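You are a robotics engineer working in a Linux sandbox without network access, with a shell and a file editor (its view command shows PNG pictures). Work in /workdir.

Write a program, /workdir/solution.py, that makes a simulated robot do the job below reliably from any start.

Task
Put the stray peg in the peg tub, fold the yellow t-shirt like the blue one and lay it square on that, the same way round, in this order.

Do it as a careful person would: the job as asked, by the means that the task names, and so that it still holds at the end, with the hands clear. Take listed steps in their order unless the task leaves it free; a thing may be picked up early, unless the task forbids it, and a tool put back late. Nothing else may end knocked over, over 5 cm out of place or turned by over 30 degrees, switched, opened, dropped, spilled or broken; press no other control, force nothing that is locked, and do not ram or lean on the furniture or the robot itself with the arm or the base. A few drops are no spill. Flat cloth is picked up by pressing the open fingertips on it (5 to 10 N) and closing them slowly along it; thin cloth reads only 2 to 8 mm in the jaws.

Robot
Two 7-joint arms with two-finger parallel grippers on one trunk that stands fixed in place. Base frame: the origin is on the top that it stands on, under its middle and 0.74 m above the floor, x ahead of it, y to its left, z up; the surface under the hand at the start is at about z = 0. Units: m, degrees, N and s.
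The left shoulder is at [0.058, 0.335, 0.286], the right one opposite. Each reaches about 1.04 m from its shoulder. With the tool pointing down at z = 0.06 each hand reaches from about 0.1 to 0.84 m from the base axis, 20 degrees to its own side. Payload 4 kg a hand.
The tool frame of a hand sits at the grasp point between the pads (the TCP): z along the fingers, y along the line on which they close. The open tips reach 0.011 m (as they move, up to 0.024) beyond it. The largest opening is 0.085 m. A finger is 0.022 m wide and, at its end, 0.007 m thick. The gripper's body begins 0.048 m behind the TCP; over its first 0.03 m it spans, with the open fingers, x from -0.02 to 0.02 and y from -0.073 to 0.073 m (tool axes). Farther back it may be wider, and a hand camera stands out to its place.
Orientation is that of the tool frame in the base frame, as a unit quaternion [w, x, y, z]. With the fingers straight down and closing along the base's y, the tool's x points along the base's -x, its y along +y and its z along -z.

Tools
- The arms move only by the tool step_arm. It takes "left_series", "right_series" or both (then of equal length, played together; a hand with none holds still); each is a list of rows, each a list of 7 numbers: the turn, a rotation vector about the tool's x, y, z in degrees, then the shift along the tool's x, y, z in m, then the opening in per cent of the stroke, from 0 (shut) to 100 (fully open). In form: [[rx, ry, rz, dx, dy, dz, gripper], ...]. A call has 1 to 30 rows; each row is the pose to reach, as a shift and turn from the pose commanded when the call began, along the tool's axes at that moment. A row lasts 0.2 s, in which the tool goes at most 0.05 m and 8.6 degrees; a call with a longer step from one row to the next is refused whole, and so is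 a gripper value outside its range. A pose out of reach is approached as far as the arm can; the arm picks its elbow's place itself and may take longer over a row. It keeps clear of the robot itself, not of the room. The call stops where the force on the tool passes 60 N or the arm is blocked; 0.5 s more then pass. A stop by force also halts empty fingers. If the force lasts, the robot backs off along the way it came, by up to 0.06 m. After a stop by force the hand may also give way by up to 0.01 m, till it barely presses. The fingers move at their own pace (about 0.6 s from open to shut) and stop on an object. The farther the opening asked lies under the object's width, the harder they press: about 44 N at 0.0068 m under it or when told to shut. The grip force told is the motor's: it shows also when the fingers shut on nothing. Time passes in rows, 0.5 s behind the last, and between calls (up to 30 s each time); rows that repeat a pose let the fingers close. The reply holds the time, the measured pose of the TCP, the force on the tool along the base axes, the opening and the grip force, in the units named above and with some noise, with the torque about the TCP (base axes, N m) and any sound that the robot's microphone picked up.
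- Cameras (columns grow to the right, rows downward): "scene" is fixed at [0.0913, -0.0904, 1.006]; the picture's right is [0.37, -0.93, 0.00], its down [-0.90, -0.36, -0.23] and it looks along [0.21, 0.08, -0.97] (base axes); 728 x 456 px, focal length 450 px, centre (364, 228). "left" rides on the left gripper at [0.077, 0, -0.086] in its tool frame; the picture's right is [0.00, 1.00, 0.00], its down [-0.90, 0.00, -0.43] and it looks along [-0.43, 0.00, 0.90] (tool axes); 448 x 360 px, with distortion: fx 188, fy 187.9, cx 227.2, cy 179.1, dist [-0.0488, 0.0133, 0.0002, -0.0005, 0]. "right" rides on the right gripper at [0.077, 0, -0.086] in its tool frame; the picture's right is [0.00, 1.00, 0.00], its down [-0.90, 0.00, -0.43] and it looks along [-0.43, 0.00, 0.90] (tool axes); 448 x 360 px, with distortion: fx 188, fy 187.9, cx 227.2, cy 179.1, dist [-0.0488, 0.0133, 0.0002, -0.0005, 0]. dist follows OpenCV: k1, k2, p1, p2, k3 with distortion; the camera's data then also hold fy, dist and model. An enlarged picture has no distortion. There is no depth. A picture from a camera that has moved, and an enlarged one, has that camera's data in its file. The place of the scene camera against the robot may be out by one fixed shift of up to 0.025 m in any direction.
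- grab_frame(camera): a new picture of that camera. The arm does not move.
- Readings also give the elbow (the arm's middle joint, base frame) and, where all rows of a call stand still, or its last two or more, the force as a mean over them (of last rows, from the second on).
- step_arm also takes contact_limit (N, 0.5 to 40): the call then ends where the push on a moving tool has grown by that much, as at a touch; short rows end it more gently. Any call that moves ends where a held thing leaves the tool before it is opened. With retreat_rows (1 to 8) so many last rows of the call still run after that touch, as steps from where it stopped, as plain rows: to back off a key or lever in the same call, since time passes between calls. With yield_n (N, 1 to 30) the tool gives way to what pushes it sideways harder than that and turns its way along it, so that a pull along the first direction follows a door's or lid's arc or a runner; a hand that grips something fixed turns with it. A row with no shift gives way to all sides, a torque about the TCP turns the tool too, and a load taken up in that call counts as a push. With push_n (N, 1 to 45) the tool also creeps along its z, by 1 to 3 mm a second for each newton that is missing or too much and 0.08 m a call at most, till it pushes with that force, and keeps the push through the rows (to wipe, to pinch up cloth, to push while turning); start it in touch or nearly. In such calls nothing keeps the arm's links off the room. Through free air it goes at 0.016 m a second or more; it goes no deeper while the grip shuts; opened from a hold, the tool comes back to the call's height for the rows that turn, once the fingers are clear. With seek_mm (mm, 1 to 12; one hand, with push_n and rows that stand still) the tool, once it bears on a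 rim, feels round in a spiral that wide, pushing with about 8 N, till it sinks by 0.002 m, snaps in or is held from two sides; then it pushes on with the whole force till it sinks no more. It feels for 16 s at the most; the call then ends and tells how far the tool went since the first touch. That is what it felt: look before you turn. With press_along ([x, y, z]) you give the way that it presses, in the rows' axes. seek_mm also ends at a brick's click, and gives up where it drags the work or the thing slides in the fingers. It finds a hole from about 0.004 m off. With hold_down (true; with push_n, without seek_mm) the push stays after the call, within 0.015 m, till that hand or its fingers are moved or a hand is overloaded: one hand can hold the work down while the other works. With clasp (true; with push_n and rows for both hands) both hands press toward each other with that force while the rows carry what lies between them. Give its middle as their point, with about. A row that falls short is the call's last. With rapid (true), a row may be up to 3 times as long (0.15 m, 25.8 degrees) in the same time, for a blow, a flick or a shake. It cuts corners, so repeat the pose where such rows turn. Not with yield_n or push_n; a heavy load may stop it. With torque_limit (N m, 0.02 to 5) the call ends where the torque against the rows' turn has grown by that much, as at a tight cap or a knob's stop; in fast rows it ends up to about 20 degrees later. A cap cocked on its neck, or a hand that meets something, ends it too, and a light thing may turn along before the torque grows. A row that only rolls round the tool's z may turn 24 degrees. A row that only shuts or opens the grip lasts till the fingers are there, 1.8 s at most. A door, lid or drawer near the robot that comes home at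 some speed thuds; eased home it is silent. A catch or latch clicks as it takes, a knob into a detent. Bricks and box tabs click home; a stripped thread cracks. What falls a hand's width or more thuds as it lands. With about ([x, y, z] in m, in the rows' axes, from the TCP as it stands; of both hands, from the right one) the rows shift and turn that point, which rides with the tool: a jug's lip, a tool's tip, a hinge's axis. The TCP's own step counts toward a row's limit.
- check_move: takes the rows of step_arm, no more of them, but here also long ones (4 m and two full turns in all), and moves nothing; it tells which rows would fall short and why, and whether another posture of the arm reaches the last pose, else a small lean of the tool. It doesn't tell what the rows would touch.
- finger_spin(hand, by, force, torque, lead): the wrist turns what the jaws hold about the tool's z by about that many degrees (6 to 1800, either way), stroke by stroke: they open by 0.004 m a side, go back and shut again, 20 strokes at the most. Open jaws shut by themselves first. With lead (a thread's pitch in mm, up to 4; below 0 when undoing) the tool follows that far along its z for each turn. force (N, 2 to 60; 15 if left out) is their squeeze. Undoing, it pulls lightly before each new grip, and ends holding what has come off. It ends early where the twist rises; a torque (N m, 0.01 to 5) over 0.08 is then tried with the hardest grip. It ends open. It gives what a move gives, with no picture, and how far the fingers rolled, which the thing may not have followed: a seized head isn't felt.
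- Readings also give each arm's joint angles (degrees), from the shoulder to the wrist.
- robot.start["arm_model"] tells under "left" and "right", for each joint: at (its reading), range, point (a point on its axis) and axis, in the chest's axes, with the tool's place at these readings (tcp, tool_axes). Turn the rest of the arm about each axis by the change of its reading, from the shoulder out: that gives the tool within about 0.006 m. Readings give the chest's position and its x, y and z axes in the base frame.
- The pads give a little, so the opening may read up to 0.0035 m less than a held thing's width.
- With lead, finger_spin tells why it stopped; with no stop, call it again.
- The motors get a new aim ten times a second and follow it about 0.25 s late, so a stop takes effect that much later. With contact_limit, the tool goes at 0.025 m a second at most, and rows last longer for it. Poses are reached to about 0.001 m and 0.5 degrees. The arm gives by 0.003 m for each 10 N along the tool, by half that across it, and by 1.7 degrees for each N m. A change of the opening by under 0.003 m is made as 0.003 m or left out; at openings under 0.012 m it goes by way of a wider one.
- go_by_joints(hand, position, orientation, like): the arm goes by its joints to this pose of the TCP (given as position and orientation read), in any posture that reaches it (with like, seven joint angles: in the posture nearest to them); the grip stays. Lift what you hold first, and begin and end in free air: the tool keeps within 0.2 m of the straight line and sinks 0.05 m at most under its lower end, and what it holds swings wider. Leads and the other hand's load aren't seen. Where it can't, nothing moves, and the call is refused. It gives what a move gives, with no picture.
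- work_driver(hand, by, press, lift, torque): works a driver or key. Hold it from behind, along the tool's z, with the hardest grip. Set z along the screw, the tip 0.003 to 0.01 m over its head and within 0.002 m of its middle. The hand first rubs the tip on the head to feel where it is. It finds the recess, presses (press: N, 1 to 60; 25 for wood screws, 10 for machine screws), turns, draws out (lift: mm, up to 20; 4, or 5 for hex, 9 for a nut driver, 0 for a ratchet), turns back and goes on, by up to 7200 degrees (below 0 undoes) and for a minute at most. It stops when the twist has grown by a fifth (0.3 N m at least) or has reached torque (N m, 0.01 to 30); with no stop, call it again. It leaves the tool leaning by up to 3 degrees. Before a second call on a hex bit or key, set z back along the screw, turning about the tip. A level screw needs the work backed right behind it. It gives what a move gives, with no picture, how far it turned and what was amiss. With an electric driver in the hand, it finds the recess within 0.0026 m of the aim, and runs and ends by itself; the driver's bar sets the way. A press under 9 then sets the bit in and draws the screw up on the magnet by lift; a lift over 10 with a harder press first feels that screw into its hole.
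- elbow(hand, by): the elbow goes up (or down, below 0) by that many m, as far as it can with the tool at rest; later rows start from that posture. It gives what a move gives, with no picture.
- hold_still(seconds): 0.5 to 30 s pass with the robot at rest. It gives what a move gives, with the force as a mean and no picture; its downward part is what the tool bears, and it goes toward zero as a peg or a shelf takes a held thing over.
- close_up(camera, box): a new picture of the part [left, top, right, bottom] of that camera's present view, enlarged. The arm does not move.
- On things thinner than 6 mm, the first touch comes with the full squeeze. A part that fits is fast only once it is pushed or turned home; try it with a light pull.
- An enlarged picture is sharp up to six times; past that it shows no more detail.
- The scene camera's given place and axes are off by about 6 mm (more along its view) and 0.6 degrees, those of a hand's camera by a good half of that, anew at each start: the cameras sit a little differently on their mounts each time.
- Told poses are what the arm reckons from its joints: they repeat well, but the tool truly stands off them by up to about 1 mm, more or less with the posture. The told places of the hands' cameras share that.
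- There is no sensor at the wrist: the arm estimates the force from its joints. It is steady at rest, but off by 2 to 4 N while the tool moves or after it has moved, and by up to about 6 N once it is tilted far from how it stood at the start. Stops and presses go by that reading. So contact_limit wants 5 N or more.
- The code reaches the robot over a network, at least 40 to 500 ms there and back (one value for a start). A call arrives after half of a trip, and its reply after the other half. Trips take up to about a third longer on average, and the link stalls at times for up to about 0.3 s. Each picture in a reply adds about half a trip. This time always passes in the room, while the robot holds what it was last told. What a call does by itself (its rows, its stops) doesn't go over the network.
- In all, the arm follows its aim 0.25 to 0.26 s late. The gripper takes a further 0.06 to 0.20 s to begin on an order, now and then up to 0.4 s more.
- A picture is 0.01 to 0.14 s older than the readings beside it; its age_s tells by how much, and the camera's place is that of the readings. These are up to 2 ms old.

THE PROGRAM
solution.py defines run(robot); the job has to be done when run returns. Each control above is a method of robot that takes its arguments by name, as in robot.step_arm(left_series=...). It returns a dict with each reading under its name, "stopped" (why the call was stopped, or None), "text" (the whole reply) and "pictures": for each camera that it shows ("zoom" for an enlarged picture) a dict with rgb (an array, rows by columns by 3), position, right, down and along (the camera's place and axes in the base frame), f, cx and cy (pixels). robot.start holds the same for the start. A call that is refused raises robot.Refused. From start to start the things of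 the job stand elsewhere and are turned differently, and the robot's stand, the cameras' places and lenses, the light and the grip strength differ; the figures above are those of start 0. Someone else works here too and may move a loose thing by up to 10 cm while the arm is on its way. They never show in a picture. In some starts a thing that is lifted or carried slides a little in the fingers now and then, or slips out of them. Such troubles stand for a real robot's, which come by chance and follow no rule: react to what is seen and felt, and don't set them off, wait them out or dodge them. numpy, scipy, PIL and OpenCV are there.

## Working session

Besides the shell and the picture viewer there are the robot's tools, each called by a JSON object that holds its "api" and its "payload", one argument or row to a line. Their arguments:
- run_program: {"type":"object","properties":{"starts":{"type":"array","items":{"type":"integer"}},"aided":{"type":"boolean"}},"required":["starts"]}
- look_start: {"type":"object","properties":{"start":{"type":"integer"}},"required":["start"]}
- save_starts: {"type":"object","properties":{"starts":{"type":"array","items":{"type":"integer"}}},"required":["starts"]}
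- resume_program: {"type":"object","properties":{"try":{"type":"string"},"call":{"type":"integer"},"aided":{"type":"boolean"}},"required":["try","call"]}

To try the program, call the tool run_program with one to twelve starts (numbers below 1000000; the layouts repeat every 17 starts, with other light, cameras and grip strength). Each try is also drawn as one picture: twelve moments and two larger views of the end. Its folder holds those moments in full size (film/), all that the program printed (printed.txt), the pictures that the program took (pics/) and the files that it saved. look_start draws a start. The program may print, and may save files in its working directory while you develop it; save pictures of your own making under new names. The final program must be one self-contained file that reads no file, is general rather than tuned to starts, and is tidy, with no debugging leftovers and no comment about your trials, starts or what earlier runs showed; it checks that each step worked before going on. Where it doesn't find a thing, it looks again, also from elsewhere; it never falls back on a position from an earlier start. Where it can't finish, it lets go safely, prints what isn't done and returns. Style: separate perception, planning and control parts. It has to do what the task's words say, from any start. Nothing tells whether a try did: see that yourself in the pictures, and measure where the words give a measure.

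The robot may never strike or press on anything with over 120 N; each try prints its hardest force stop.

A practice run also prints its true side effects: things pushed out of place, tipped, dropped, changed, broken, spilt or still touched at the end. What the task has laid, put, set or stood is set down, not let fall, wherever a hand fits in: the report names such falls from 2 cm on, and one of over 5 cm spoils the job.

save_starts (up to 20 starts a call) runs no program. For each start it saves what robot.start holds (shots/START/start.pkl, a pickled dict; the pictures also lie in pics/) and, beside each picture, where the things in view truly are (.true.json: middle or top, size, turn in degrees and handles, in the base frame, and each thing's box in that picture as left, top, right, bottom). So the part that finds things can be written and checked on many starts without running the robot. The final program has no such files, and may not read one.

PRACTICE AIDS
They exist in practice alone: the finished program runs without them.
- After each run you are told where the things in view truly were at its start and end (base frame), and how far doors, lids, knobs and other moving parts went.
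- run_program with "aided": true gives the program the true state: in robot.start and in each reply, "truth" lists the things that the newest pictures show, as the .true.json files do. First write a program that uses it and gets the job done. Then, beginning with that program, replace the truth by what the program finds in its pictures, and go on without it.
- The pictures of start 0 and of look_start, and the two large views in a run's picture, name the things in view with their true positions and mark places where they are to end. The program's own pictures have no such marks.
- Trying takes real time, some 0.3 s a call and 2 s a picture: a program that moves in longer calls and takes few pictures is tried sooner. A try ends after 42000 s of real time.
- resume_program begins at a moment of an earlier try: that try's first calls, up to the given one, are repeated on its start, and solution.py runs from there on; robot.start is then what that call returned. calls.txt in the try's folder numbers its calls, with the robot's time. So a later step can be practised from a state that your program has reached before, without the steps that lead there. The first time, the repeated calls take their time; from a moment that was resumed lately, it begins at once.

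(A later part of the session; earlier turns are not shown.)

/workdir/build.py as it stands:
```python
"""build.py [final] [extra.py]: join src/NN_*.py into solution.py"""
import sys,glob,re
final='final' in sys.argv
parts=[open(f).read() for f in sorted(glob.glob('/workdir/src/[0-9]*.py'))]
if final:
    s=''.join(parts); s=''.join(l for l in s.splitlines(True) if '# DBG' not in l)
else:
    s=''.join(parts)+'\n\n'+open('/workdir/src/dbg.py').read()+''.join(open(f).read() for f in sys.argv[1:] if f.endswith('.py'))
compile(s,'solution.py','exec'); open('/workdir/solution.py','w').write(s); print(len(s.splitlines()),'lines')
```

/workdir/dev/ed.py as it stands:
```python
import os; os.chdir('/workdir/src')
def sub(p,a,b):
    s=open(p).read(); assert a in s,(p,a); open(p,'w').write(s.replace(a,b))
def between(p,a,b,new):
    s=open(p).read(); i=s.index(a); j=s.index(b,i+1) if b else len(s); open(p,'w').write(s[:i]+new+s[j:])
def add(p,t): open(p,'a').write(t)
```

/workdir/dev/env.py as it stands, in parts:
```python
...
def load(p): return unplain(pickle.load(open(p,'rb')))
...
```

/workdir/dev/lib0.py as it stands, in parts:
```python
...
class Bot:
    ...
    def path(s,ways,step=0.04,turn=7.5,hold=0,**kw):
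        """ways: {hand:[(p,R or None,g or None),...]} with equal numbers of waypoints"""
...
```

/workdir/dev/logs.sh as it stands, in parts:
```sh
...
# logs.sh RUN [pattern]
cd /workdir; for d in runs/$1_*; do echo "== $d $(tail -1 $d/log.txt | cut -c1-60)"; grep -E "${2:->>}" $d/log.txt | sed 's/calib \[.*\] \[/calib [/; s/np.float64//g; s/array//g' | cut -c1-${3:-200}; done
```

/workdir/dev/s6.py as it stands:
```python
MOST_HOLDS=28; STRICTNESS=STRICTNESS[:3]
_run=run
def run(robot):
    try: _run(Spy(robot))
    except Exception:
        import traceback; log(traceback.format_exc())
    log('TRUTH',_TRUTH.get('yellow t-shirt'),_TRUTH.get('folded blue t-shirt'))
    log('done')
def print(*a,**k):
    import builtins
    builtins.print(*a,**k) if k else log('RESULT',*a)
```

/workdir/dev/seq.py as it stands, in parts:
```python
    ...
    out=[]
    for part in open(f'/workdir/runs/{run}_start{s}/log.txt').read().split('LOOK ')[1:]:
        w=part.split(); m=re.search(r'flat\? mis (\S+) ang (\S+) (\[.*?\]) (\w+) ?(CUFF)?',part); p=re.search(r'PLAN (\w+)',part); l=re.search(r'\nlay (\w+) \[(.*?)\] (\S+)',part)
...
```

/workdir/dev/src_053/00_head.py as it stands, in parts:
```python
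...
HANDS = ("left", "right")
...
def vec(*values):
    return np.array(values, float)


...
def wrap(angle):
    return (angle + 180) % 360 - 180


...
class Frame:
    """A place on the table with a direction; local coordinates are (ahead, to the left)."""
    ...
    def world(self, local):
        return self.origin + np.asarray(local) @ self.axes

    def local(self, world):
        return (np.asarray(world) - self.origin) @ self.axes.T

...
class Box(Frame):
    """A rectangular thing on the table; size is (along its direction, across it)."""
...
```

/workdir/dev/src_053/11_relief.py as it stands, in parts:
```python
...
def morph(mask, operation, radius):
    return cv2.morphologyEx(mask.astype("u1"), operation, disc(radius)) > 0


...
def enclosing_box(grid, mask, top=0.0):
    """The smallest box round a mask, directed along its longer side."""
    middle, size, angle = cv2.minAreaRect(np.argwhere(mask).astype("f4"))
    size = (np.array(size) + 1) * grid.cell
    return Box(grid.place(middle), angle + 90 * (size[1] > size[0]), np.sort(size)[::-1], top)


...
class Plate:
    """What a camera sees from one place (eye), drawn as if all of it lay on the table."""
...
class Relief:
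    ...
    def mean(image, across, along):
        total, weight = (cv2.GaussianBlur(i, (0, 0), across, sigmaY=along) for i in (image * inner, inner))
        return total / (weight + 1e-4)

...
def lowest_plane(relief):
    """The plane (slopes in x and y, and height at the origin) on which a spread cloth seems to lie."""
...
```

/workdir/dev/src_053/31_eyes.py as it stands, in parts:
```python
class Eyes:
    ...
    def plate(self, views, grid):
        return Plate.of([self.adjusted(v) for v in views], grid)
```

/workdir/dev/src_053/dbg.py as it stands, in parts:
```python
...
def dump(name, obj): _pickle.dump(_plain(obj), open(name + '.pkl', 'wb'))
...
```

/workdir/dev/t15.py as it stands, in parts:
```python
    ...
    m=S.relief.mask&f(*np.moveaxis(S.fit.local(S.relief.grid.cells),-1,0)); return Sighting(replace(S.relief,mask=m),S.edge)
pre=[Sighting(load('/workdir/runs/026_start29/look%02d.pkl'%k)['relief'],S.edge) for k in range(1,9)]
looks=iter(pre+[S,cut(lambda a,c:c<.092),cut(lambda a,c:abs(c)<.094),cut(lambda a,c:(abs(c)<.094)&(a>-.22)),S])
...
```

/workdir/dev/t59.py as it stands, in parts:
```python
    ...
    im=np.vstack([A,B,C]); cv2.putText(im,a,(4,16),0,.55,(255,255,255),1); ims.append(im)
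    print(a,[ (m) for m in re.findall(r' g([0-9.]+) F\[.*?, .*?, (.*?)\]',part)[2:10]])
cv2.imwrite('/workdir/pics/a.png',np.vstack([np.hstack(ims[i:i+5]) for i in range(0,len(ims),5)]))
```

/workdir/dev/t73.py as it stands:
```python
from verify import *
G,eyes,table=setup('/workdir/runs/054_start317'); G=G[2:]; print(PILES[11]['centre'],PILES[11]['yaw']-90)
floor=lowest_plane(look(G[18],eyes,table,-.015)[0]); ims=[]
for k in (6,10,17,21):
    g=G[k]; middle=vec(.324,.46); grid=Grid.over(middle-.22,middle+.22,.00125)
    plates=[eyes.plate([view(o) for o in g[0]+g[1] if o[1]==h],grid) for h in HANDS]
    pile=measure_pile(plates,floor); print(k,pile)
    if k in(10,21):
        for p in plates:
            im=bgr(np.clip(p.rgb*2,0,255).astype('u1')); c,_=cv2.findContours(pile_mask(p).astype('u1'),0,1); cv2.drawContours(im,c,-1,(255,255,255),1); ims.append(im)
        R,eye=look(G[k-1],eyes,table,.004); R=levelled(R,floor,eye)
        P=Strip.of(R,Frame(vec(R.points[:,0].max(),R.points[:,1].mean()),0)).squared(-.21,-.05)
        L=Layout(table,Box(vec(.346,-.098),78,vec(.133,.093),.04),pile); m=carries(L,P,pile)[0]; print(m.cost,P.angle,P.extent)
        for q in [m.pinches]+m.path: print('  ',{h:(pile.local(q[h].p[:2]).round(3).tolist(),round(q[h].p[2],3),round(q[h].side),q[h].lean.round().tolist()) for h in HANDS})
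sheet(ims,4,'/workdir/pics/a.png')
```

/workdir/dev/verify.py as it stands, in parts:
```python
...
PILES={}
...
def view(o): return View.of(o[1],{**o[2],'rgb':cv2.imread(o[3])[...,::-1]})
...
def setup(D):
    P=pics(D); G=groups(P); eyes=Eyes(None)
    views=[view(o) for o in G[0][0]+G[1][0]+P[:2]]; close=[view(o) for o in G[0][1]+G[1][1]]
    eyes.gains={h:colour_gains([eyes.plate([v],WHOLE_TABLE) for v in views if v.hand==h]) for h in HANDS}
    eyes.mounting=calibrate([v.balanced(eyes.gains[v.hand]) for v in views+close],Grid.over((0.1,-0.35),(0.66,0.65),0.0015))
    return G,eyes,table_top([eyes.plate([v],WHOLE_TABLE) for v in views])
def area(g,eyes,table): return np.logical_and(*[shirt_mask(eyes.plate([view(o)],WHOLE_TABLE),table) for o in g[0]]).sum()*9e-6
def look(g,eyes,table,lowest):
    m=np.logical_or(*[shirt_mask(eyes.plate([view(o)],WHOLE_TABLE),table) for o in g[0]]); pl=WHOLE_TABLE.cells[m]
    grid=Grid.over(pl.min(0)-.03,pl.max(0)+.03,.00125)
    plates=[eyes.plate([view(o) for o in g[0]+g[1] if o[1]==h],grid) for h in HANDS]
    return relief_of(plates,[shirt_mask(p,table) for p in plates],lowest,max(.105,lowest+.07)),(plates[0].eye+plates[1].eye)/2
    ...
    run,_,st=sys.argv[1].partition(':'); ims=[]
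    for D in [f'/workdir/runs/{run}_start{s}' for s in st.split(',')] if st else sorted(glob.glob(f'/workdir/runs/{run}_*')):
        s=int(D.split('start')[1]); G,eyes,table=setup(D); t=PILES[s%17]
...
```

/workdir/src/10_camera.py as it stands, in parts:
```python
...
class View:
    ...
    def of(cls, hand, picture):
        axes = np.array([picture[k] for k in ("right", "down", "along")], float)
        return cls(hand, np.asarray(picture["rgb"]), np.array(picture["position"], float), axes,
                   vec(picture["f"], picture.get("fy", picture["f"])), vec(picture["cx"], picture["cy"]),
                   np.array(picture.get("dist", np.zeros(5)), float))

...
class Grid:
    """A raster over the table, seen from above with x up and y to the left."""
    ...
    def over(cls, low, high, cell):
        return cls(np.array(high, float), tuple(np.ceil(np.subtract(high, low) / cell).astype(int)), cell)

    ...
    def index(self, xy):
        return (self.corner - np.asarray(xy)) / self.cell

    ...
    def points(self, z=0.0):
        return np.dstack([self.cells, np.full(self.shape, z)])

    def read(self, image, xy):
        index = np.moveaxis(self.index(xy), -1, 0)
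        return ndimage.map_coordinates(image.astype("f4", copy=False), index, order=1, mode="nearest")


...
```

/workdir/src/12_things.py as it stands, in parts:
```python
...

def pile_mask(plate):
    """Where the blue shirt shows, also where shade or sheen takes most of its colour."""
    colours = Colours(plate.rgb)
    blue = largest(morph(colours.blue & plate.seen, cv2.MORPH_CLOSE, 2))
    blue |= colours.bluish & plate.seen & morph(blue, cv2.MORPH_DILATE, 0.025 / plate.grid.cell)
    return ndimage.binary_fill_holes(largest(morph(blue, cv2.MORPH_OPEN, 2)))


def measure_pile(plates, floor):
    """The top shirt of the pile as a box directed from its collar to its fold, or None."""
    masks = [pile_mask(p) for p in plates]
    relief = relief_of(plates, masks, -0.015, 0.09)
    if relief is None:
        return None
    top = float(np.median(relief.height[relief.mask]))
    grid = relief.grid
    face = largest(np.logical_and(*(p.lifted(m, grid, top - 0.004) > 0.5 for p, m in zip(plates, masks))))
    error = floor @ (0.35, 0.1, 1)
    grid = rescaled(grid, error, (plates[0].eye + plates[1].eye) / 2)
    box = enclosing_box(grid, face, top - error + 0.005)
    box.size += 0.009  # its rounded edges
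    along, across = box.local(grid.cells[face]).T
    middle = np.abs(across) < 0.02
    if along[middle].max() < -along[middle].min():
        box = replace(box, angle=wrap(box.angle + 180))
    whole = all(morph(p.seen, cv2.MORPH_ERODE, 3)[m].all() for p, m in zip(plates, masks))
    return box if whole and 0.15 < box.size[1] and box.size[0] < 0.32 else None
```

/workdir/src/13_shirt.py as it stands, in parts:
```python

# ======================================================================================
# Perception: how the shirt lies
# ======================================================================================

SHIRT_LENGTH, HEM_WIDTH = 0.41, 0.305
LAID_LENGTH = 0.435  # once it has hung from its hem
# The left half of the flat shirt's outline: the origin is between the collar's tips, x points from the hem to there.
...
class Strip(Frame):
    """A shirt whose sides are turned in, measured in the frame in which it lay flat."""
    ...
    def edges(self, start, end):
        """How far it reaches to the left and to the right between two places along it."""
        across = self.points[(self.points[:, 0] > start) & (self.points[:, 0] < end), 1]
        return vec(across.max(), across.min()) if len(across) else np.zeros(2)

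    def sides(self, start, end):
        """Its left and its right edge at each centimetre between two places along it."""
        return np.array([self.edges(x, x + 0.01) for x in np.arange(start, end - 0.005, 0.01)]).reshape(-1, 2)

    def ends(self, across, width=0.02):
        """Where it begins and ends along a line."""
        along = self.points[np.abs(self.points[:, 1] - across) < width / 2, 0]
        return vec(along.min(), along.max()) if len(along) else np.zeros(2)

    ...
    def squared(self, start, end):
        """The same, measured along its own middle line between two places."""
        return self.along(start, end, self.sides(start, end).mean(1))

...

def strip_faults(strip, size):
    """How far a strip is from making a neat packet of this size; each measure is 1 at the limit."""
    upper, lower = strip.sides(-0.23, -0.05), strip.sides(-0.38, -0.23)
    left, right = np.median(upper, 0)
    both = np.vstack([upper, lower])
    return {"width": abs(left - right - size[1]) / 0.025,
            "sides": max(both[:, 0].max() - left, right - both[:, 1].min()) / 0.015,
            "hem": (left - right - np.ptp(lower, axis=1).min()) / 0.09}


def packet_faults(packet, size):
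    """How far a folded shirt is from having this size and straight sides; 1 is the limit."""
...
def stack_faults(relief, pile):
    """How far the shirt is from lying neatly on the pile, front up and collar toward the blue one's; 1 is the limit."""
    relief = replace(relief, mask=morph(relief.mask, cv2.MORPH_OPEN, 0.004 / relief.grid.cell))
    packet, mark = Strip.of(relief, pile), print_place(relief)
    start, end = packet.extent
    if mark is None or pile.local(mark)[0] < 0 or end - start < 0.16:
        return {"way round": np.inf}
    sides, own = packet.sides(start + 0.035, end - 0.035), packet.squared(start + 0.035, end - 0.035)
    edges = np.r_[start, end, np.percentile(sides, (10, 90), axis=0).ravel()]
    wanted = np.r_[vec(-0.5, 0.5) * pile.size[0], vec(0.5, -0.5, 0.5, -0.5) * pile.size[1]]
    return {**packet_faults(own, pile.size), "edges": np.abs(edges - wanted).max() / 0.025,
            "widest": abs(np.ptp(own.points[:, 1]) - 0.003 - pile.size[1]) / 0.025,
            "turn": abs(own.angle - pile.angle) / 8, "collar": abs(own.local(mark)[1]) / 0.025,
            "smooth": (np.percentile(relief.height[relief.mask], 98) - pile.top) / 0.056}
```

View /workdir/pics/a.png

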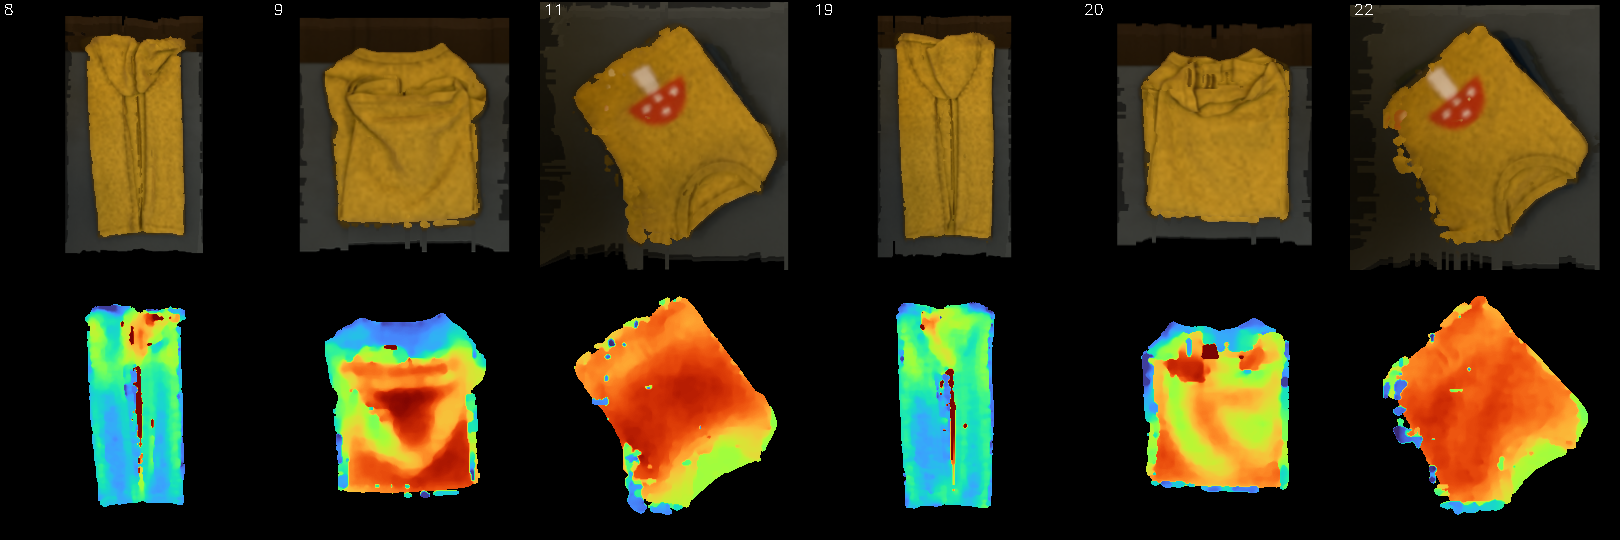

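```bash
cd /workdir/dev; python3 t73.py 054 | sed 's/np.float64//g'
```

```text
[0.324, 0.46, 0.031] 28.0
6 Box(origin=array([0.323, 0.462]), angle=(30.963754653930664), size=array([0.23 , 0.189]), top=(0.03945277576160775))
10 Box(origin=array([0.324, 0.461]), angle=(30.141386032104492), size=array([0.229, 0.19 ]), top=(0.03950221036386834))
2.2064431505252493 0.883329014380164 [-0.233 -0.001]
   {'left': ([-0.103, -0.194], (0.024), 91, [0.0, 12.0]), 'right': ([-0.174, -0.326], (0.024), -89, [0.0, 12.0])}
   {'left': ([-0.06, -0.218], (0.121), 91, [0.0, 0.0]), 'right': ([-0.133, -0.348], (0.119), -89, [0.0, 0.0])}
   {'left': ([0.005, -0.255], (0.268), 91, [0.0, 0.0]), 'right': ([-0.068, -0.385], (0.265), -89, [0.0, 0.0])}
   {'left': ([-0.004, -0.25], (0.317), 91, [-5.0, -0.0]), 'right': ([-0.077, -0.38], (0.315), -89, [-5.0, -0.0])}
   {'left': ([-0.032, -0.08], (0.317), 106, [-14.0, -4.0]), 'right': ([-0.069, -0.225], (0.315), -74, [-12.0, 12.0])}
   {'left': ([-0.132, 0.08], (0.317), 120, [-19.0, -11.0]), 'right': ([-0.132, -0.069], (0.315), -60, [-18.0, 18.0])}
   {'left': ([-0.132, 0.08], (0.292), 120, [-19.0, -11.0]), 'right': ([-0.132, -0.069], (0.29), -60, [-12.0, 12.0])}
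   {'left': ([-0.037, 0.08], (0.197), 120, [-19.0, -11.0]), 'right': ([-0.038, -0.069], (0.196), -60, [-6.0, 18.0])}
   {'left': ([0.064, 0.08], (0.095), 120, [-19.0, -11.0]), 'right': ([0.061, -0.069], (0.094), -60, [6.0, 24.0])}
   {'left': ([0.094, 0.08], (0.075), 120, [-19.0, -11.0]), 'right': ([0.091, -0.069], (0.075), -60, [6.0, 30.0])}
17 Box(origin=array([0.323, 0.462]), angle=(30.88846778869629), size=array([0.229, 0.189]), top=(0.039401906922582254))
21 Box(origin=array([0.323, 0.462]), angle=(30.815702438354492), size=array([0.23 , 0.189]), top=(0.03942797650409089))
2.2204327360421927 0.8635051645565066 [-0.22  -0.001]
   {'left': ([-0.097, -0.198], (0.024), 91, [0.0, 12.0]), 'right': ([-0.176, -0.325], (0.024), -89, [0.0, 12.0])}
   {'left': ([-0.058, -0.22], (0.118), 91, [0.0, 0.0]), 'right': ([-0.133, -0.35], (0.122), -89, [0.0, 0.0])}
   {'left': ([0.007, -0.258], (0.251), 91, [0.0, 0.0]), 'right': ([-0.068, -0.387], (0.256), -89, [0.0, 0.0])}
   {'left': ([-0.002, -0.253], (0.3), 91, [-5.0, -0.0]), 'right': ([-0.076, -0.382], (0.305), -89, [-5.0, -0.0])}
   {'left': ([-0.027, -0.08], (0.3), 106, [-14.0, -4.0]), 'right': ([-0.066, -0.224], (0.305), -74, [-12.0, 12.0])}
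   {'left': ([-0.126, 0.082], (0.3), 121, [-19.0, -11.0]), 'right': ([-0.126, -0.067], (0.305), -59, [-18.0, 18.0])}
   {'left': ([-0.126, 0.082], (0.275), 121, [-19.0, -11.0]), 'right': ([-0.126, -0.067], (0.28), -59, [-6.0, 12.0])}
   {'left': ([-0.037, 0.082], (0.187), 121, [-19.0, -11.0]), 'right': ([-0.035, -0.067], (0.19), -59, [-6.0, 18.0])}
   {'left': ([0.058, 0.082], (0.094), 121, [-19.0, -11.0]), 'right': ([0.062, -0.067], (0.095), -59, [6.0, 24.0])}
   {'left': ([0.088, 0.082], (0.074), 121, [-19.0, -11.0]), 'right': ([0.092, -0.067], (0.074), -59, [6.0, 30.0])}
```

View /workdir/pics/a.png

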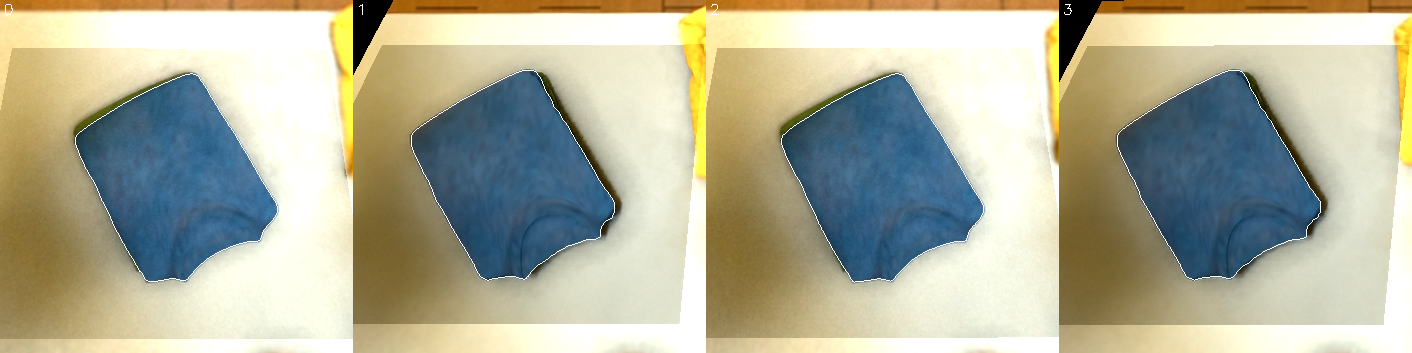

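```bash
cd /workdir/dev; cat > t74.py <<'EOF'
"""pile measure errors and final shape numbers in dev runs"""
from verify import *
import re
rows=[]
for run in sys.argv[1:]:
 for D in sorted(glob.glob(f'/workdir/runs/{run}_*')):
  s=int(D.split('start')[1]); t=PILES[s%17]; F=Box(vec(*t['centre'][:2]),t['yaw']-90,vec(.229,.189),.042)
  parts=open(D+'/log.txt').read().split('LOOK ')[1:]
  for prev,part in zip(parts,parts[1:]):
    if 'FINAL' not in part: continue
    d=load(D+'/look%02d.pkl'%int(part.split()[0])); R=d['relief']; line=[l for l in prev.splitlines() if l.startswith('PILE')][-1]
    P=eval(line[5:],{'Box':Box,'array':np.array,'np':np})
    R=replace(R,mask=morph(R.mask,cv2.MORPH_OPEN,3)); S=Strip.of(R,F); ac=np.linspace(-.06,.06,7); far=[S.ends(a)[1] for a in ac]
    sd=S.sides(-.08,.08); own=S.squared(-.08,.08)
    g=re.findall(r' g([0-9.]+) ',prev.split('PLAN')[-1])
    r=[F.angle,P.angle-F.angle,*(F.local(P.origin)*1000),(own.angle-F.angle)/.8,-np.degrees(np.polyfit(ac,far,1)[0]),np.mean(far)*1000-114.5,*(S.edges(-.07,-.05)*1000),*(S.edges(.06,.08)*1000)]
    rows.append(r); print(s,s%17,np.round(r).astype(int),g[-10:-8] )
print('ang angerr dx dy turn slant far nearL nearR farL farR'); print(np.mean(rows,0).round(1),np.std(rows,0).round(1))
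EOF
python3 t74.py 051 053
```

```text
121 2 [ 15   0   2   0   0  -1   7 106 -91  96 -82] ['7.5', '4.9']
131 12 [ 18   1   2   1  -4  -5  -5  96 -93  80 -99] ['7.2', '6.8']
147 11 [ 28  -1   7  -3  -1   2  13  91 -96  85 -91] ['7.2', '6.5']
164 11 [ 28  -1   1   0  -3  -6   4  98 -92  80 -93] ['7.6', '7.2']
220 16 [  20    1    0    0    3    5   -1   95 -103   89  -82] ['4.9', '6.7']
227 6 [ 12   0   1  -2   1   2   2  94 -93  94 -88] ['7.6', '6.4']
234 13 [-14   2   3   1   3  -1   4  90 -96  89 -82] ['6.5', '7.2']
236 15 [ 33   1   2  -1   3   2   4  89 -99  92 -87] ['6.8', '7.2']
259 4 [-21   0   1   0  -2   0  -7 111 -91  91 -81] ['7.2', '6.9']
269 14 [-29   1   5  -2  -1  -2   5  87 -82  80 -80] ['6.0', '6.5']
269 14 [-29   1   5  -2  -5  -5   3 103 -86  81 -88] ['6.7', '7.2']
277 5 [-18   1   1   1   1  -4  -7  85 -93  84 -84] ['5.7', '6.8']
245 7 [ -3   2   0   3   2   3   7 100 -90 100 -74] ['6.7', '7.5']
252 14 [-29   0   6  -3   0   0   3 102 -96  89 -86] ['6.8', '7.2']
255 0 [ -2   1   1   0   2   1   7  91 -92  91 -82] ['7.2', '7.2']
256 1 [ -28    1    3   -2    1    2    3  102 -103   92  -89] ['5.3', '6.5']
257 2 [ 15   1   2   1  -1   0   3 102 -92  94 -85] ['6.8', '8.0']
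258 3 [ -6   1   3  -1   3  -2   7  89 -98  87 -84] ['7.2', '7.2']
262 7 [ -3   1   2   2  -1   4   6 105 -79  95 -71] ['5.2', '6.0']
263 8 [ -6   1   1  -1  -1   4   0 110 -92  96 -86] ['5.3', '6.8']
264 9 [ -15    1    3    0    5    2   -1  103 -106  103  -82] ['6.4', '4.0']
264 9 [-15   0   3   0   1   1   7  98 -96  90 -85] ['6.4', '7.7']
264 9 [ -15    1    3    0    1    2    5  106 -100   94  -84] ['6.7', '7.7']
265 10 [  -6    1    1    1    1   -2    6  103 -103   95  -91] ['6.7', '6.7']
266 11 [  28    1   10    0    0    1   14   98 -101   90  -92] ['4.3', '4.3']
279 7 [ -3   1   0   2   2  -4  -4  86 -94  90 -85] ['7.7', '6.4']
ang angerr dx dy turn slant far nearL nearR farL farR
[ -1.7   0.7   2.6  -0.1   0.3  -0.    3.3  97.7 -94.3  90.3 -85.1] [19.4  0.7  2.4  1.4  2.3  2.9  5.   7.3  6.2  5.8  5.6]
```

```bash
cd /workdir/dev; cat > t75.py <<'EOF'
from verify import *
if not os.path.exists('/tmp/piles.pkl'):
    out=[]
    for D in sorted(glob.glob('/workdir/runs/05[134]_*')):
        s=int(D.split('start')[1])
        if s==228: continue
        G,eyes,table=setup(D); t=PILES[s%17]; middle=vec(*t['centre'][:2]); grid=Grid.over(middle-.22,middle+.22,.00125)
        g=next(g for g in G[::-1] if area(g,eyes,table)>.088); floor=lowest_plane(look(g,eyes,table,-.015)[0]); g=G[-2]
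        out.append((s,[vars(eyes.plate([view(o) for o in g[0]+g[1] if o[1]==h],grid)) for h in HANDS],floor))
        for p in out[-1][1]: p['grid']=(grid.corner,grid.shape,grid.cell)
    pickle.dump(out,open('/tmp/piles.pkl','wb'))
rows=[]
for s,pl,floor in pickle.load(open('/tmp/piles.pkl','rb')):
    t=PILES[s%17]; F=Frame(vec(*t['centre'][:2]),t['yaw']-90)
    P=measure_pile([Plate(**{**p,'grid':Grid(*p['grid'])}) for p in pl],floor)
    if P is None: print(s,None); continue
    rows.append([wrap(P.angle-F.angle),*F.local(P.origin)*1000,*P.size*1000])
rows=np.array(rows); print(len(rows),'\n',rows.mean(0).round(1),rows.std(0).round(1),rows.min(0).round(1),rows.max(0).round(1))
EOF
python3 t75.py 054; cat > /tmp/p.py <<'EOF'
from ed import *
s=open('12_things.py').read(); i=s.index('\n\ndef pile_mask('); tail=s[i:]; open('12_things.py','w').write(s[:i])
sub('13_shirt.py','''

def strip_faults(''','''

# ======================================================================================
# Perception: the pile, and how neat the folds are
# ======================================================================================
'''+tail[1:]+'''

def strip_faults(''')
between('13_shirt.py','    box = enclosing_box(grid, face, top - error + 0.005)','    whole = all(','''    rough = enclosing_box(grid, face)
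    shirt = Strip.of(replace(relief, grid=grid, mask=face), rough).squared(-0.075, 0.075)
    low, high = shirt.points.min(0), shirt.points.max(0)
    neck_is_ahead = shirt.ends(0, 0.04).sum() < low[0] + high[0]
    size = high - low + 0.009  # with its rounded edges
    box = Box(shirt.world((low + high) / 2), wrap(shirt.angle + 180 * neck_is_ahead), size, top - error + 0.005)
''')
sub('13_shirt.py','''    edges = np.r_[start, end, np.percentile(sides, (10, 90), axis=0).ravel()]
    wanted = np.r_[vec(-0.5, 0.5) * pile.size[0], vec(0.5, -0.5, 0.5, -0.5) * pile.size[1]]
    return {**packet_faults(own, pile.size), "edges": np.abs(edges - wanted).max() / 0.025,
            "widest": abs(np.ptp(own.points[:, 1]) - 0.003 - pile.size[1]) / 0.025,
            "turn": abs(own.angle - pile.angle) / 8, "collar": abs(own.local(mark)[1]) / 0.025,
''','''    fold = [packet.ends(across)[1] for across in (-0.06, 0.06)]
    edges = np.r_[start, end, fold, np.percentile(sides, (10, 90), axis=0).ravel()]
    wanted = np.r_[vec(-1, 1, 1, 1) * pile.size[0], vec(1, -1, 1, -1) * pile.size[1]] / 2
    return {**packet_faults(own, pile.size),
            "edges": np.abs(edges - wanted).max() / 0.025,
            "widest": abs(np.ptp(own.points[:, 1]) - 0.003 - pile.size[1]) / 0.025,
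            "turn": abs(own.angle - pile.angle) / 8,
            "slant": np.ptp(fold) / 0.024,
            "collar": abs(own.local(mark)[1]) / 0.025,
''')
EOF
PYTHONPATH=.:$PYTHONPATH python3 /tmp/p.py; python3 t75.py 054; python3 verify.py 054 | sed 's/|.*//; s/edges.*len/len/'; sed -n '/^# Perception: the pile/,/^def strip_faults/p' ../src/13_shirt.py
```

```text
35 
 [  0.8   2.3   0.2 228.9 189.7] [0.8 2.2 1.4 1.5 1.5] [ -1.4  -0.7  -2.6 225.4 185.2] [  2.8  10.5   3.1 231.7 192.3]
35 
 [  0.6   2.4  -0.  227.6 188.7] [0.5 2.1 1.1 1.3 1.4] [ -1.4  -0.4  -2.6 224.8 184.3] [  1.6  10.5   2.4 230.2 191. ]
306 len=0.3 wid=0.0 sid=0.5 squ=0.2 edg=0.5 wid=0.3 tur=0.2 sla=0.2 col=0.2 smo=0.6 
307 len=0.3 wid=0.0 sid=0.7 squ=0.2 edg=0.5 wid=0.7 tur=0.0 sla=0.1 col=0.0 smo=0.5 
308 len=0.3 wid=0.0 sid=0.6 squ=0.2 edg=0.4 wid=0.5 tur=0.4 sla=0.3 col=0.1 smo=0.5 
309 len=0.0 wid=0.2 sid=0.4 squ=0.3 edg=0.6 wid=0.1 tur=0.5 sla=0.3 col=0.4 smo=0.7 
310 len=0.1 wid=0.1 sid=0.5 squ=0.3 edg=0.6 wid=0.4 tur=0.2 sla=0.3 col=0.6 smo=0.7 
311 len=0.3 wid=0.3 sid=0.6 squ=0.1 edg=0.3 wid=0.3 tur=0.0 sla=0.1 col=0.6 smo=0.7 
312 len=0.3 wid=0.5 sid=0.4 squ=0.1 edg=0.7 wid=0.3 tur=0.3 sla=0.0 col=0.0 smo=0.7 
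313 len=0.3 wid=0.3 sid=0.4 squ=0.2 edg=0.5 wid=0.1 tur=0.1 sla=0.1 col=0.1 smo=0.6 
314 len=0.3 wid=0.2 sid=0.3 squ=0.3 edg=0.5 wid=0.4 tur=0.3 sla=0.4 col=0.1 smo=0.6 
315 len=0.6 wid=0.0 sid=0.5 squ=0.3 edg=0.4 wid=0.4 tur=0.1 sla=0.3 col=0.3 smo=0.5 
316 len=0.1 wid=0.1 sid=0.4 squ=0.3 edg=0.5 wid=0.2 tur=0.2 sla=0.1 col=0.1 smo=0.6 
317 len=0.6 wid=0.1 sid=0.7 squ=0.4 edg=0.9 wid=0.6 tur=0.6 sla=1.2 col=0.2 smo=0.6 
# Perception: the pile, and how neat the folds are
# ======================================================================================

def pile_mask(plate):
    """Where the blue shirt shows, also where shade or sheen takes most of its colour."""
    colours = Colours(plate.rgb)
    blue = largest(morph(colours.blue & plate.seen, cv2.MORPH_CLOSE, 2))
    blue |= colours.bluish & plate.seen & morph(blue, cv2.MORPH_DILATE, 0.025 / plate.grid.cell)
    return ndimage.binary_fill_holes(largest(morph(blue, cv2.MORPH_OPEN, 2)))


def measure_pile(plates, floor):
    """The top shirt of the pile as a box directed from its collar to its fold, or None."""
    masks = [pile_mask(p) for p in plates]
    relief = relief_of(plates, masks, -0.015, 0.09)
    if relief is None:
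        return None
    top = float(np.median(relief.height[relief.mask]))
    grid = relief.grid
    face = largest(np.logical_and(*(p.lifted(m, grid, top - 0.004) > 0.5 for p, m in zip(plates, masks))))
    error = floor @ (0.35, 0.1, 1)
    grid = rescaled(grid, error, (plates[0].eye + plates[1].eye) / 2)
    rough = enclosing_box(grid, face)
    shirt = Strip.of(replace(relief, grid=grid, mask=face), rough).squared(-0.075, 0.075)
    low, high = shirt.points.min(0), shirt.points.max(0)
    neck_is_ahead = shirt.ends(0, 0.04).sum() < low[0] + high[0]
    size = high - low + 0.009  # with its rounded edges
    box = Box(shirt.world((low + high) / 2), wrap(shirt.angle + 180 * neck_is_ahead), size, top - error + 0.005)
    whole = all(morph(p.seen, cv2.MORPH_ERODE, 3)[m].all() for p, m in zip(plates, masks))
    return box if whole and 0.15 < box.size[1] and box.size[0] < 0.32 else None


def strip_faults(strip, size):
```

```bash
cd /workdir; sed -i 's/size = high - low + 0.009  # with/size = high - low + 0.01  # with/' src/13_shirt.py; sed -i '1s/.*/MOST_HOLDS=40; STRICTNESS=STRICTNESS[:4]/' dev/s6.py; python3 build.py dev/s6.py; df -h /workdir | tail -1
```

```text
2341 lines
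/dev/vda        252G  7.2G   74G   9% /
```

{"api": "run_program", "payload": {
  "starts": [318,319,320,321,322,317,334,335,336,338,339,331],
  "aided": true
}}

```text
start 318: the program ran to its end; ended at 528 s after 317 calls; force stops 0; side effects: none; picture: runs/055_start318/film.png
truly, at the start (base frame, m): stray peg middle [0.337, -0.089, 0.005], turned 159.0 degrees; peg tub top [0.538, -0.273, 0.004], turned 118.0 degrees; yellow t-shirt middle [0.424, 0.049, 0.022], its own corners (two of the hem, then the upper outer ends) [[0.476, 0.047, 0.005], [0.456, 0.041, 0.002], [0.395, 0.111, 0.001], [0.496, -0.042, 0.001]], the middle of its top edge [0.37, 0.012, 0.002], 23% lying open; peg tub middle [0.538, -0.273, 0.02], turned 118.0 degrees; folded blue t-shirt middle [0.44, 0.26, 0.031], turned 108.0 degrees; folded green t-shirt middle [0.438, 0.264, 0.01], turned 105.0 degrees
truly, at the end (base frame, m): stray peg middle [0.537, -0.273, 0.009], turned 117.0 degrees; peg tub top [0.538, -0.273, 0.004], turned 118.0 degrees; yellow t-shirt middle [0.455, 0.263, 0.057], its own corners (two of the hem, then the upper outer ends) [[0.428, 0.203, 0.044], [0.377, 0.305, 0.051], [0.396, 0.297, 0.062], [0.413, 0.182, 0.052]], the middle of its top edge [0.338, 0.227, 0.043], 31% lying open

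start 319: the program ran to its end; ended at 1611 s after 823 calls; force stops 0; side effects: none; picture: runs/055_start319/film.png
truly, at the start (base frame, m): stray peg middle [0.368, -0.135, 0.005], turned 58.0 degrees; peg tub top [0.406, -0.301, 0.004], turned 75.0 degrees; yellow t-shirt middle [0.422, 0.146, 0.022], its own corners (two of the hem, then the upper outer ends) [[0.47, 0.167, 0.005], [0.455, 0.153, 0.002], [0.371, 0.191, 0.001], [0.526, 0.095, 0.001]], the middle of its top edge [0.389, 0.09, 0.002], 23% lying open; peg tub middle [0.406, -0.301, 0.02], turned 75.0 degrees
truly, at the end (base frame, m): stray peg middle [0.405, -0.302, 0.009], turned 74.0 degrees; peg tub top [0.406, -0.301, 0.004], turned 75.0 degrees; yellow t-shirt middle [0.323, 0.386, 0.055], its own corners (two of the hem, then the upper outer ends) [[0.231, 0.349, 0.05], [0.269, 0.457, 0.054], [0.29, 0.419, 0.049], [0.287, 0.41, 0.046]], the middle of its top edge [0.212, 0.428, 0.042], 29% lying open

start 320: the program ran to its end; ended at 298 s after 168 calls; force stops 0; side effects: none; picture: runs/055_start320/film.png
truly, at the start (base frame, m): stray peg middle [0.267, 0.063, 0.005], turned 72.0 degrees; peg tub top [0.454, -0.102, 0.004], turned 77.0 degrees; yellow t-shirt middle [0.401, 0.154, 0.022], its own corners (two of the hem, then the upper outer ends) [[0.446, 0.181, 0.005], [0.433, 0.165, 0.002], [0.344, 0.19, 0.001], [0.511, 0.117, 0.001]], the middle of its top edge [0.376, 0.094, 0.002], 23% lying open; peg tub middle [0.454, -0.102, 0.02], turned 77.0 degrees; folded blue t-shirt middle [0.305, 0.532, 0.031], turned 61.0 degrees; folded green t-shirt middle [0.312, 0.534, 0.01], turned 59.0 degrees
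truly, at the end (base frame, m): stray peg middle [0.453, -0.106, 0.009], turned 76.0 degrees; peg tub top [0.454, -0.102, 0.004], turned 77.0 degrees; yellow t-shirt middle [0.318, 0.529, 0.056], its own corners (two of the hem, then the upper outer ends) [[0.232, 0.497, 0.047], [0.305, 0.63, 0.053], [0.249, 0.54, 0.061], [0.277, 0.578, 0.055]], the middle of its top edge [0.21, 0.593, 0.043], 32% lying open

start 321: the program ran to its end; ended at 432 s after 236 calls; force stops 0; side effects: none; picture: runs/055_start321/film.png
truly, at the start (base frame, m): stray peg middle [0.281, -0.307, 0.005], turned 38.0 degrees; peg tub top [0.486, -0.406, 0.004], turned 90.0 degrees; yellow t-shirt middle [0.376, -0.072, 0.022], its own corners (two of the hem, then the upper outer ends) [[0.428, -0.071, 0.005], [0.408, -0.078, 0.002], [0.345, -0.012, 0.001], [0.451, -0.16, 0.001]], the middle of its top edge [0.323, -0.111, 0.002], 23% lying open; peg tub middle [0.486, -0.406, 0.02], turned 90.0 degrees; folded blue t-shirt middle [0.378, 0.251, 0.031], turned 123.0 degrees
truly, at the end (base frame, m): stray peg middle [0.486, -0.404, 0.009], turned 90.0 degrees; peg tub top [0.485, -0.406, 0.004], turned 90.0 degrees; yellow t-shirt middle [0.391, 0.254, 0.057], its own corners (two of the hem, then the upper outer ends) [[0.327, 0.168, 0.05], [0.307, 0.242, 0.051], [0.39, 0.23, 0.069], [0.347, 0.247, 0.06]], the middle of its top edge [0.286, 0.207, 0.043], 28% lying open

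start 322: the program ran to its end; ended at 302 s after 162 calls; force stops 0; side effects: none; picture: runs/055_start322/film.png
truly, at the start (base frame, m): stray peg middle [0.293, -0.005, 0.005], turned -109.0 degrees; peg tub top [0.39, -0.185, 0.004], turned 95.0 degrees; yellow t-shirt middle [0.357, 0.214, 0.022], its own corners (two of the hem, then the upper outer ends) [[0.408, 0.227, 0.005], [0.391, 0.216, 0.002], [0.313, 0.265, 0.001], [0.452, 0.148, 0.001]], the middle of its top edge [0.316, 0.163, 0.002], 23% lying open; peg tub middle [0.39, -0.185, 0.02], turned 95.0 degrees; folded blue t-shirt middle [0.394, 0.488, 0.031], turned 110.0 degrees; folded green t-shirt middle [0.392, 0.495, 0.01], turned 108.0 degrees
truly, at the end (base frame, m): stray peg middle [0.389, -0.186, 0.009], turned -84.0 degrees; peg tub top [0.39, -0.185, 0.004], turned 95.0 degrees; yellow t-shirt middle [0.408, 0.495, 0.057], its own corners (two of the hem, then the upper outer ends) [[0.334, 0.437, 0.058], [0.311, 0.517, 0.045], [0.411, 0.459, 0.054], [0.381, 0.503, 0.054]], the middle of its top edge [0.301, 0.468, 0.043], 27% lying open

start 317: the program ran to its end; ended at 377 s after 177 calls; force stops 0; side effects: none; picture: runs/055_start317/film.png
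truly, at the start (base frame, m): stray peg middle [0.104, -0.005, 0.005], turned -100.0 degrees; peg tub top [0.346, -0.098, 0.004], turned -102.0 degrees; yellow t-shirt middle [0.315, 0.165, 0.022], its own corners (two of the hem, then the upper outer ends) [[0.367, 0.159, 0.005], [0.347, 0.155, 0.002], [0.292, 0.229, 0.001], [0.381, 0.069, 0.001]], the middle of its top edge [0.259, 0.132, 0.002], 23% lying open; peg tub middle [0.346, -0.098, 0.02], turned -102.0 degrees; folded blue t-shirt middle [0.324, 0.46, 0.031], turned 118.0 degrees
truly, at the end (base frame, m): stray peg middle [0.353, -0.097, 0.009], turned -102.0 degrees; peg tub top [0.356, -0.102, 0.004], turned -100.0 degrees; yellow t-shirt middle [0.341, 0.471, 0.057], its own corners (two of the hem, then the upper outer ends) [[0.287, 0.378, 0.047], [0.255, 0.468, 0.044], [0.29, 0.447, 0.054], [0.291, 0.446, 0.048]], the middle of its top edge [0.24, 0.412, 0.043], 29% lying open

start 334: the program ran to its end; ended at 299 s after 161 calls; force stops 0; side effects: none; picture: runs/055_start334/film.png
truly, at the start (base frame, m): stray peg middle [0.104, -0.005, 0.005], turned -100.0 degrees; peg tub top [0.346, -0.099, 0.004], turned -102.0 degrees; yellow t-shirt middle [0.315, 0.164, 0.022], its own corners (two of the hem, then the upper outer ends) [[0.367, 0.159, 0.005], [0.347, 0.155, 0.002], [0.292, 0.228, 0.001], [0.381, 0.069, 0.001]], the middle of its top edge [0.259, 0.132, 0.002], 23% lying open; peg tub middle [0.346, -0.099, 0.02], turned -102.0 degrees; folded blue t-shirt middle [0.324, 0.459, 0.031], turned 118.0 degrees; folded green t-shirt middle [0.322, 0.471, 0.01], turned 116.0 degrees
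truly, at the end (base frame, m): stray peg middle [0.35, -0.091, 0.009], turned -104.0 degrees; peg tub top [0.351, -0.1, 0.004], turned -102.0 degrees; yellow t-shirt middle [0.342, 0.469, 0.057], its own corners (two of the hem, then the upper outer ends) [[0.296, 0.407, 0.047], [0.249, 0.458, 0.058], [0.314, 0.43, 0.064], [0.285, 0.46, 0.053]], the middle of its top edge [0.236, 0.419, 0.043], 29% lying open

start 335: the program ran to its end; ended at 291 s after 152 calls; force stops 0; side effects: none; picture: runs/055_start335/film.png
truly, at the start (base frame, m): stray peg middle [0.337, -0.089, 0.005], turned 159.0 degrees; peg tub top [0.538, -0.273, 0.004], turned 118.0 degrees; yellow t-shirt middle [0.424, 0.049, 0.022], its own corners (two of the hem, then the upper outer ends) [[0.476, 0.047, 0.005], [0.456, 0.041, 0.002], [0.395, 0.111, 0.001], [0.496, -0.042, 0.001]], the middle of its top edge [0.37, 0.012, 0.002], 23% lying open; folded blue t-shirt middle [0.44, 0.26, 0.031], turned 108.0 degrees; folded green t-shirt middle [0.438, 0.264, 0.01], turned 105.0 degrees; peg tub middle [0.538, -0.273, 0.02], turned 118.0 degrees
truly, at the end (base frame, m): stray peg middle [0.54, -0.277, 0.009], turned 119.0 degrees; peg tub top [0.538, -0.273, 0.004], turned 118.0 degrees; yellow t-shirt middle [0.453, 0.264, 0.057], its own corners (two of the hem, then the upper outer ends) [[0.396, 0.209, 0.051], [0.368, 0.315, 0.051], [0.388, 0.256, 0.054], [0.395, 0.237, 0.052]], the middle of its top edge [0.339, 0.234, 0.043], 29% lying open

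start 336: the program ran to its end; ended at 314 s after 161 calls; force stops 0; side effects: none; picture: runs/055_start336/film.png
truly, at the start (base frame, m): stray peg middle [0.368, -0.135, 0.005], turned 58.0 degrees; peg tub top [0.406, -0.301, 0.004], turned 75.0 degrees; yellow t-shirt middle [0.422, 0.146, 0.022], its own corners (two of the hem, then the upper outer ends) [[0.47, 0.167, 0.005], [0.455, 0.153, 0.002], [0.371, 0.191, 0.001], [0.526, 0.095, 0.001]], the middle of its top edge [0.389, 0.09, 0.002], 23% lying open; peg tub middle [0.406, -0.301, 0.02], turned 75.0 degrees; folded blue t-shirt middle [0.316, 0.39, 0.031], turned 76.0 degrees; folded green t-shirt middle [0.32, 0.4, 0.01], turned 74.0 degrees
truly, at the end (base frame, m): stray peg middle [0.404, -0.307, 0.009], turned 74.0 degrees; peg tub top [0.406, -0.301, 0.004], turned 75.0 degrees; yellow t-shirt middle [0.322, 0.388, 0.057], its own corners (two of the hem, then the upper outer ends) [[0.219, 0.366, 0.048], [0.282, 0.454, 0.057], [0.278, 0.389, 0.069], [0.265, 0.421, 0.044]], the middle of its top edge [0.207, 0.428, 0.043], 30% lying open

start 338: the program ran to its end; ended at 629 s after 297 calls; force stops 0; side effects: none; picture: runs/055_start338/film.png
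truly, at the start (base frame, m): stray peg middle [0.281, -0.307, 0.005], turned 38.0 degrees; peg tub top [0.486, -0.406, 0.004], turned 90.0 degrees; yellow t-shirt middle [0.376, -0.072, 0.022], its own corners (two of the hem, then the upper outer ends) [[0.428, -0.071, 0.005], [0.408, -0.078, 0.002], [0.345, -0.012, 0.001], [0.451, -0.16, 0.001]], the middle of its top edge [0.323, -0.111, 0.002], 23% lying open; peg tub middle [0.486, -0.406, 0.02], turned 90.0 degrees; folded blue t-shirt middle [0.378, 0.251, 0.031], turned 123.0 degrees
truly, at the end (base frame, m): stray peg middle [0.485, -0.409, 0.009], turned 90.0 degrees; peg tub top [0.486, -0.406, 0.004], turned 90.0 degrees; yellow t-shirt middle [0.395, 0.258, 0.056], its own corners (two of the hem, then the upper outer ends) [[0.352, 0.18, 0.048], [0.305, 0.257, 0.046], [0.375, 0.227, 0.067], [0.359, 0.257, 0.05]], the middle of its top edge [0.293, 0.189, 0.043], 30% lying open

start 339: the program ran to its end; ended at 310 s after 152 calls; force stops 0; side effects: none; picture: runs/055_start339/film.png
truly, at the start (base frame, m): stray peg middle [0.293, -0.005, 0.005], turned -109.0 degrees; peg tub top [0.39, -0.185, 0.004], turned 95.0 degrees; yellow t-shirt middle [0.357, 0.214, 0.022], its own corners (two of the hem, then the upper outer ends) [[0.408, 0.227, 0.005], [0.391, 0.216, 0.002], [0.313, 0.265, 0.001], [0.452, 0.148, 0.001]], the middle of its top edge [0.316, 0.163, 0.002], 23% lying open; folded blue t-shirt middle [0.394, 0.488, 0.031], turned 110.0 degrees; folded green t-shirt middle [0.392, 0.495, 0.01], turned 108.0 degrees; peg tub middle [0.39, -0.185, 0.02], turned 95.0 degrees
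truly, at the end (base frame, m): stray peg middle [0.39, -0.184, 0.009], turned -84.0 degrees; peg tub top [0.39, -0.185, 0.004], turned 95.0 degrees; yellow t-shirt middle [0.414, 0.497, 0.057], its own corners (two of the hem, then the upper outer ends) [[0.367, 0.444, 0.05], [0.33, 0.503, 0.052], [0.365, 0.483, 0.052], [0.367, 0.485, 0.05]], the middle of its top edge [0.299, 0.458, 0.043], 28% lying open

start 331: the program ran to its end; ended at 766 s after 391 calls; force stops 0; side effects: none; picture: runs/055_start331/film.png
truly, at the start (base frame, m): stray peg middle [0.335, -0.024, 0.005], turned 78.0 degrees; peg tub top [0.469, -0.197, 0.004], turned 91.0 degrees; yellow t-shirt middle [0.465, 0.144, 0.022], its own corners (two of the hem, then the upper outer ends) [[0.512, 0.167, 0.005], [0.497, 0.153, 0.002], [0.412, 0.186, 0.001], [0.57, 0.097, 0.001]], the middle of its top edge [0.434, 0.087, 0.002], 23% lying open; peg tub middle [0.469, -0.197, 0.02], turned 91.0 degrees; folded blue t-shirt middle [0.4, 0.362, 0.031], turned 84.0 degrees; folded green t-shirt middle [0.402, 0.376, 0.01], turned 81.0 degrees
truly, at the end (base frame, m): stray peg middle [0.465, -0.203, 0.009], turned 91.0 degrees; peg tub top [0.466, -0.198, 0.004], turned 92.0 degrees; yellow t-shirt middle [0.409, 0.366, 0.054], its own corners (two of the hem, then the upper outer ends) [[0.331, 0.335, 0.051], [0.348, 0.409, 0.051], [0.344, 0.429, 0.053], [0.335, 0.334, 0.054]], the middle of its top edge [0.284, 0.382, 0.039], 30% lying open
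```

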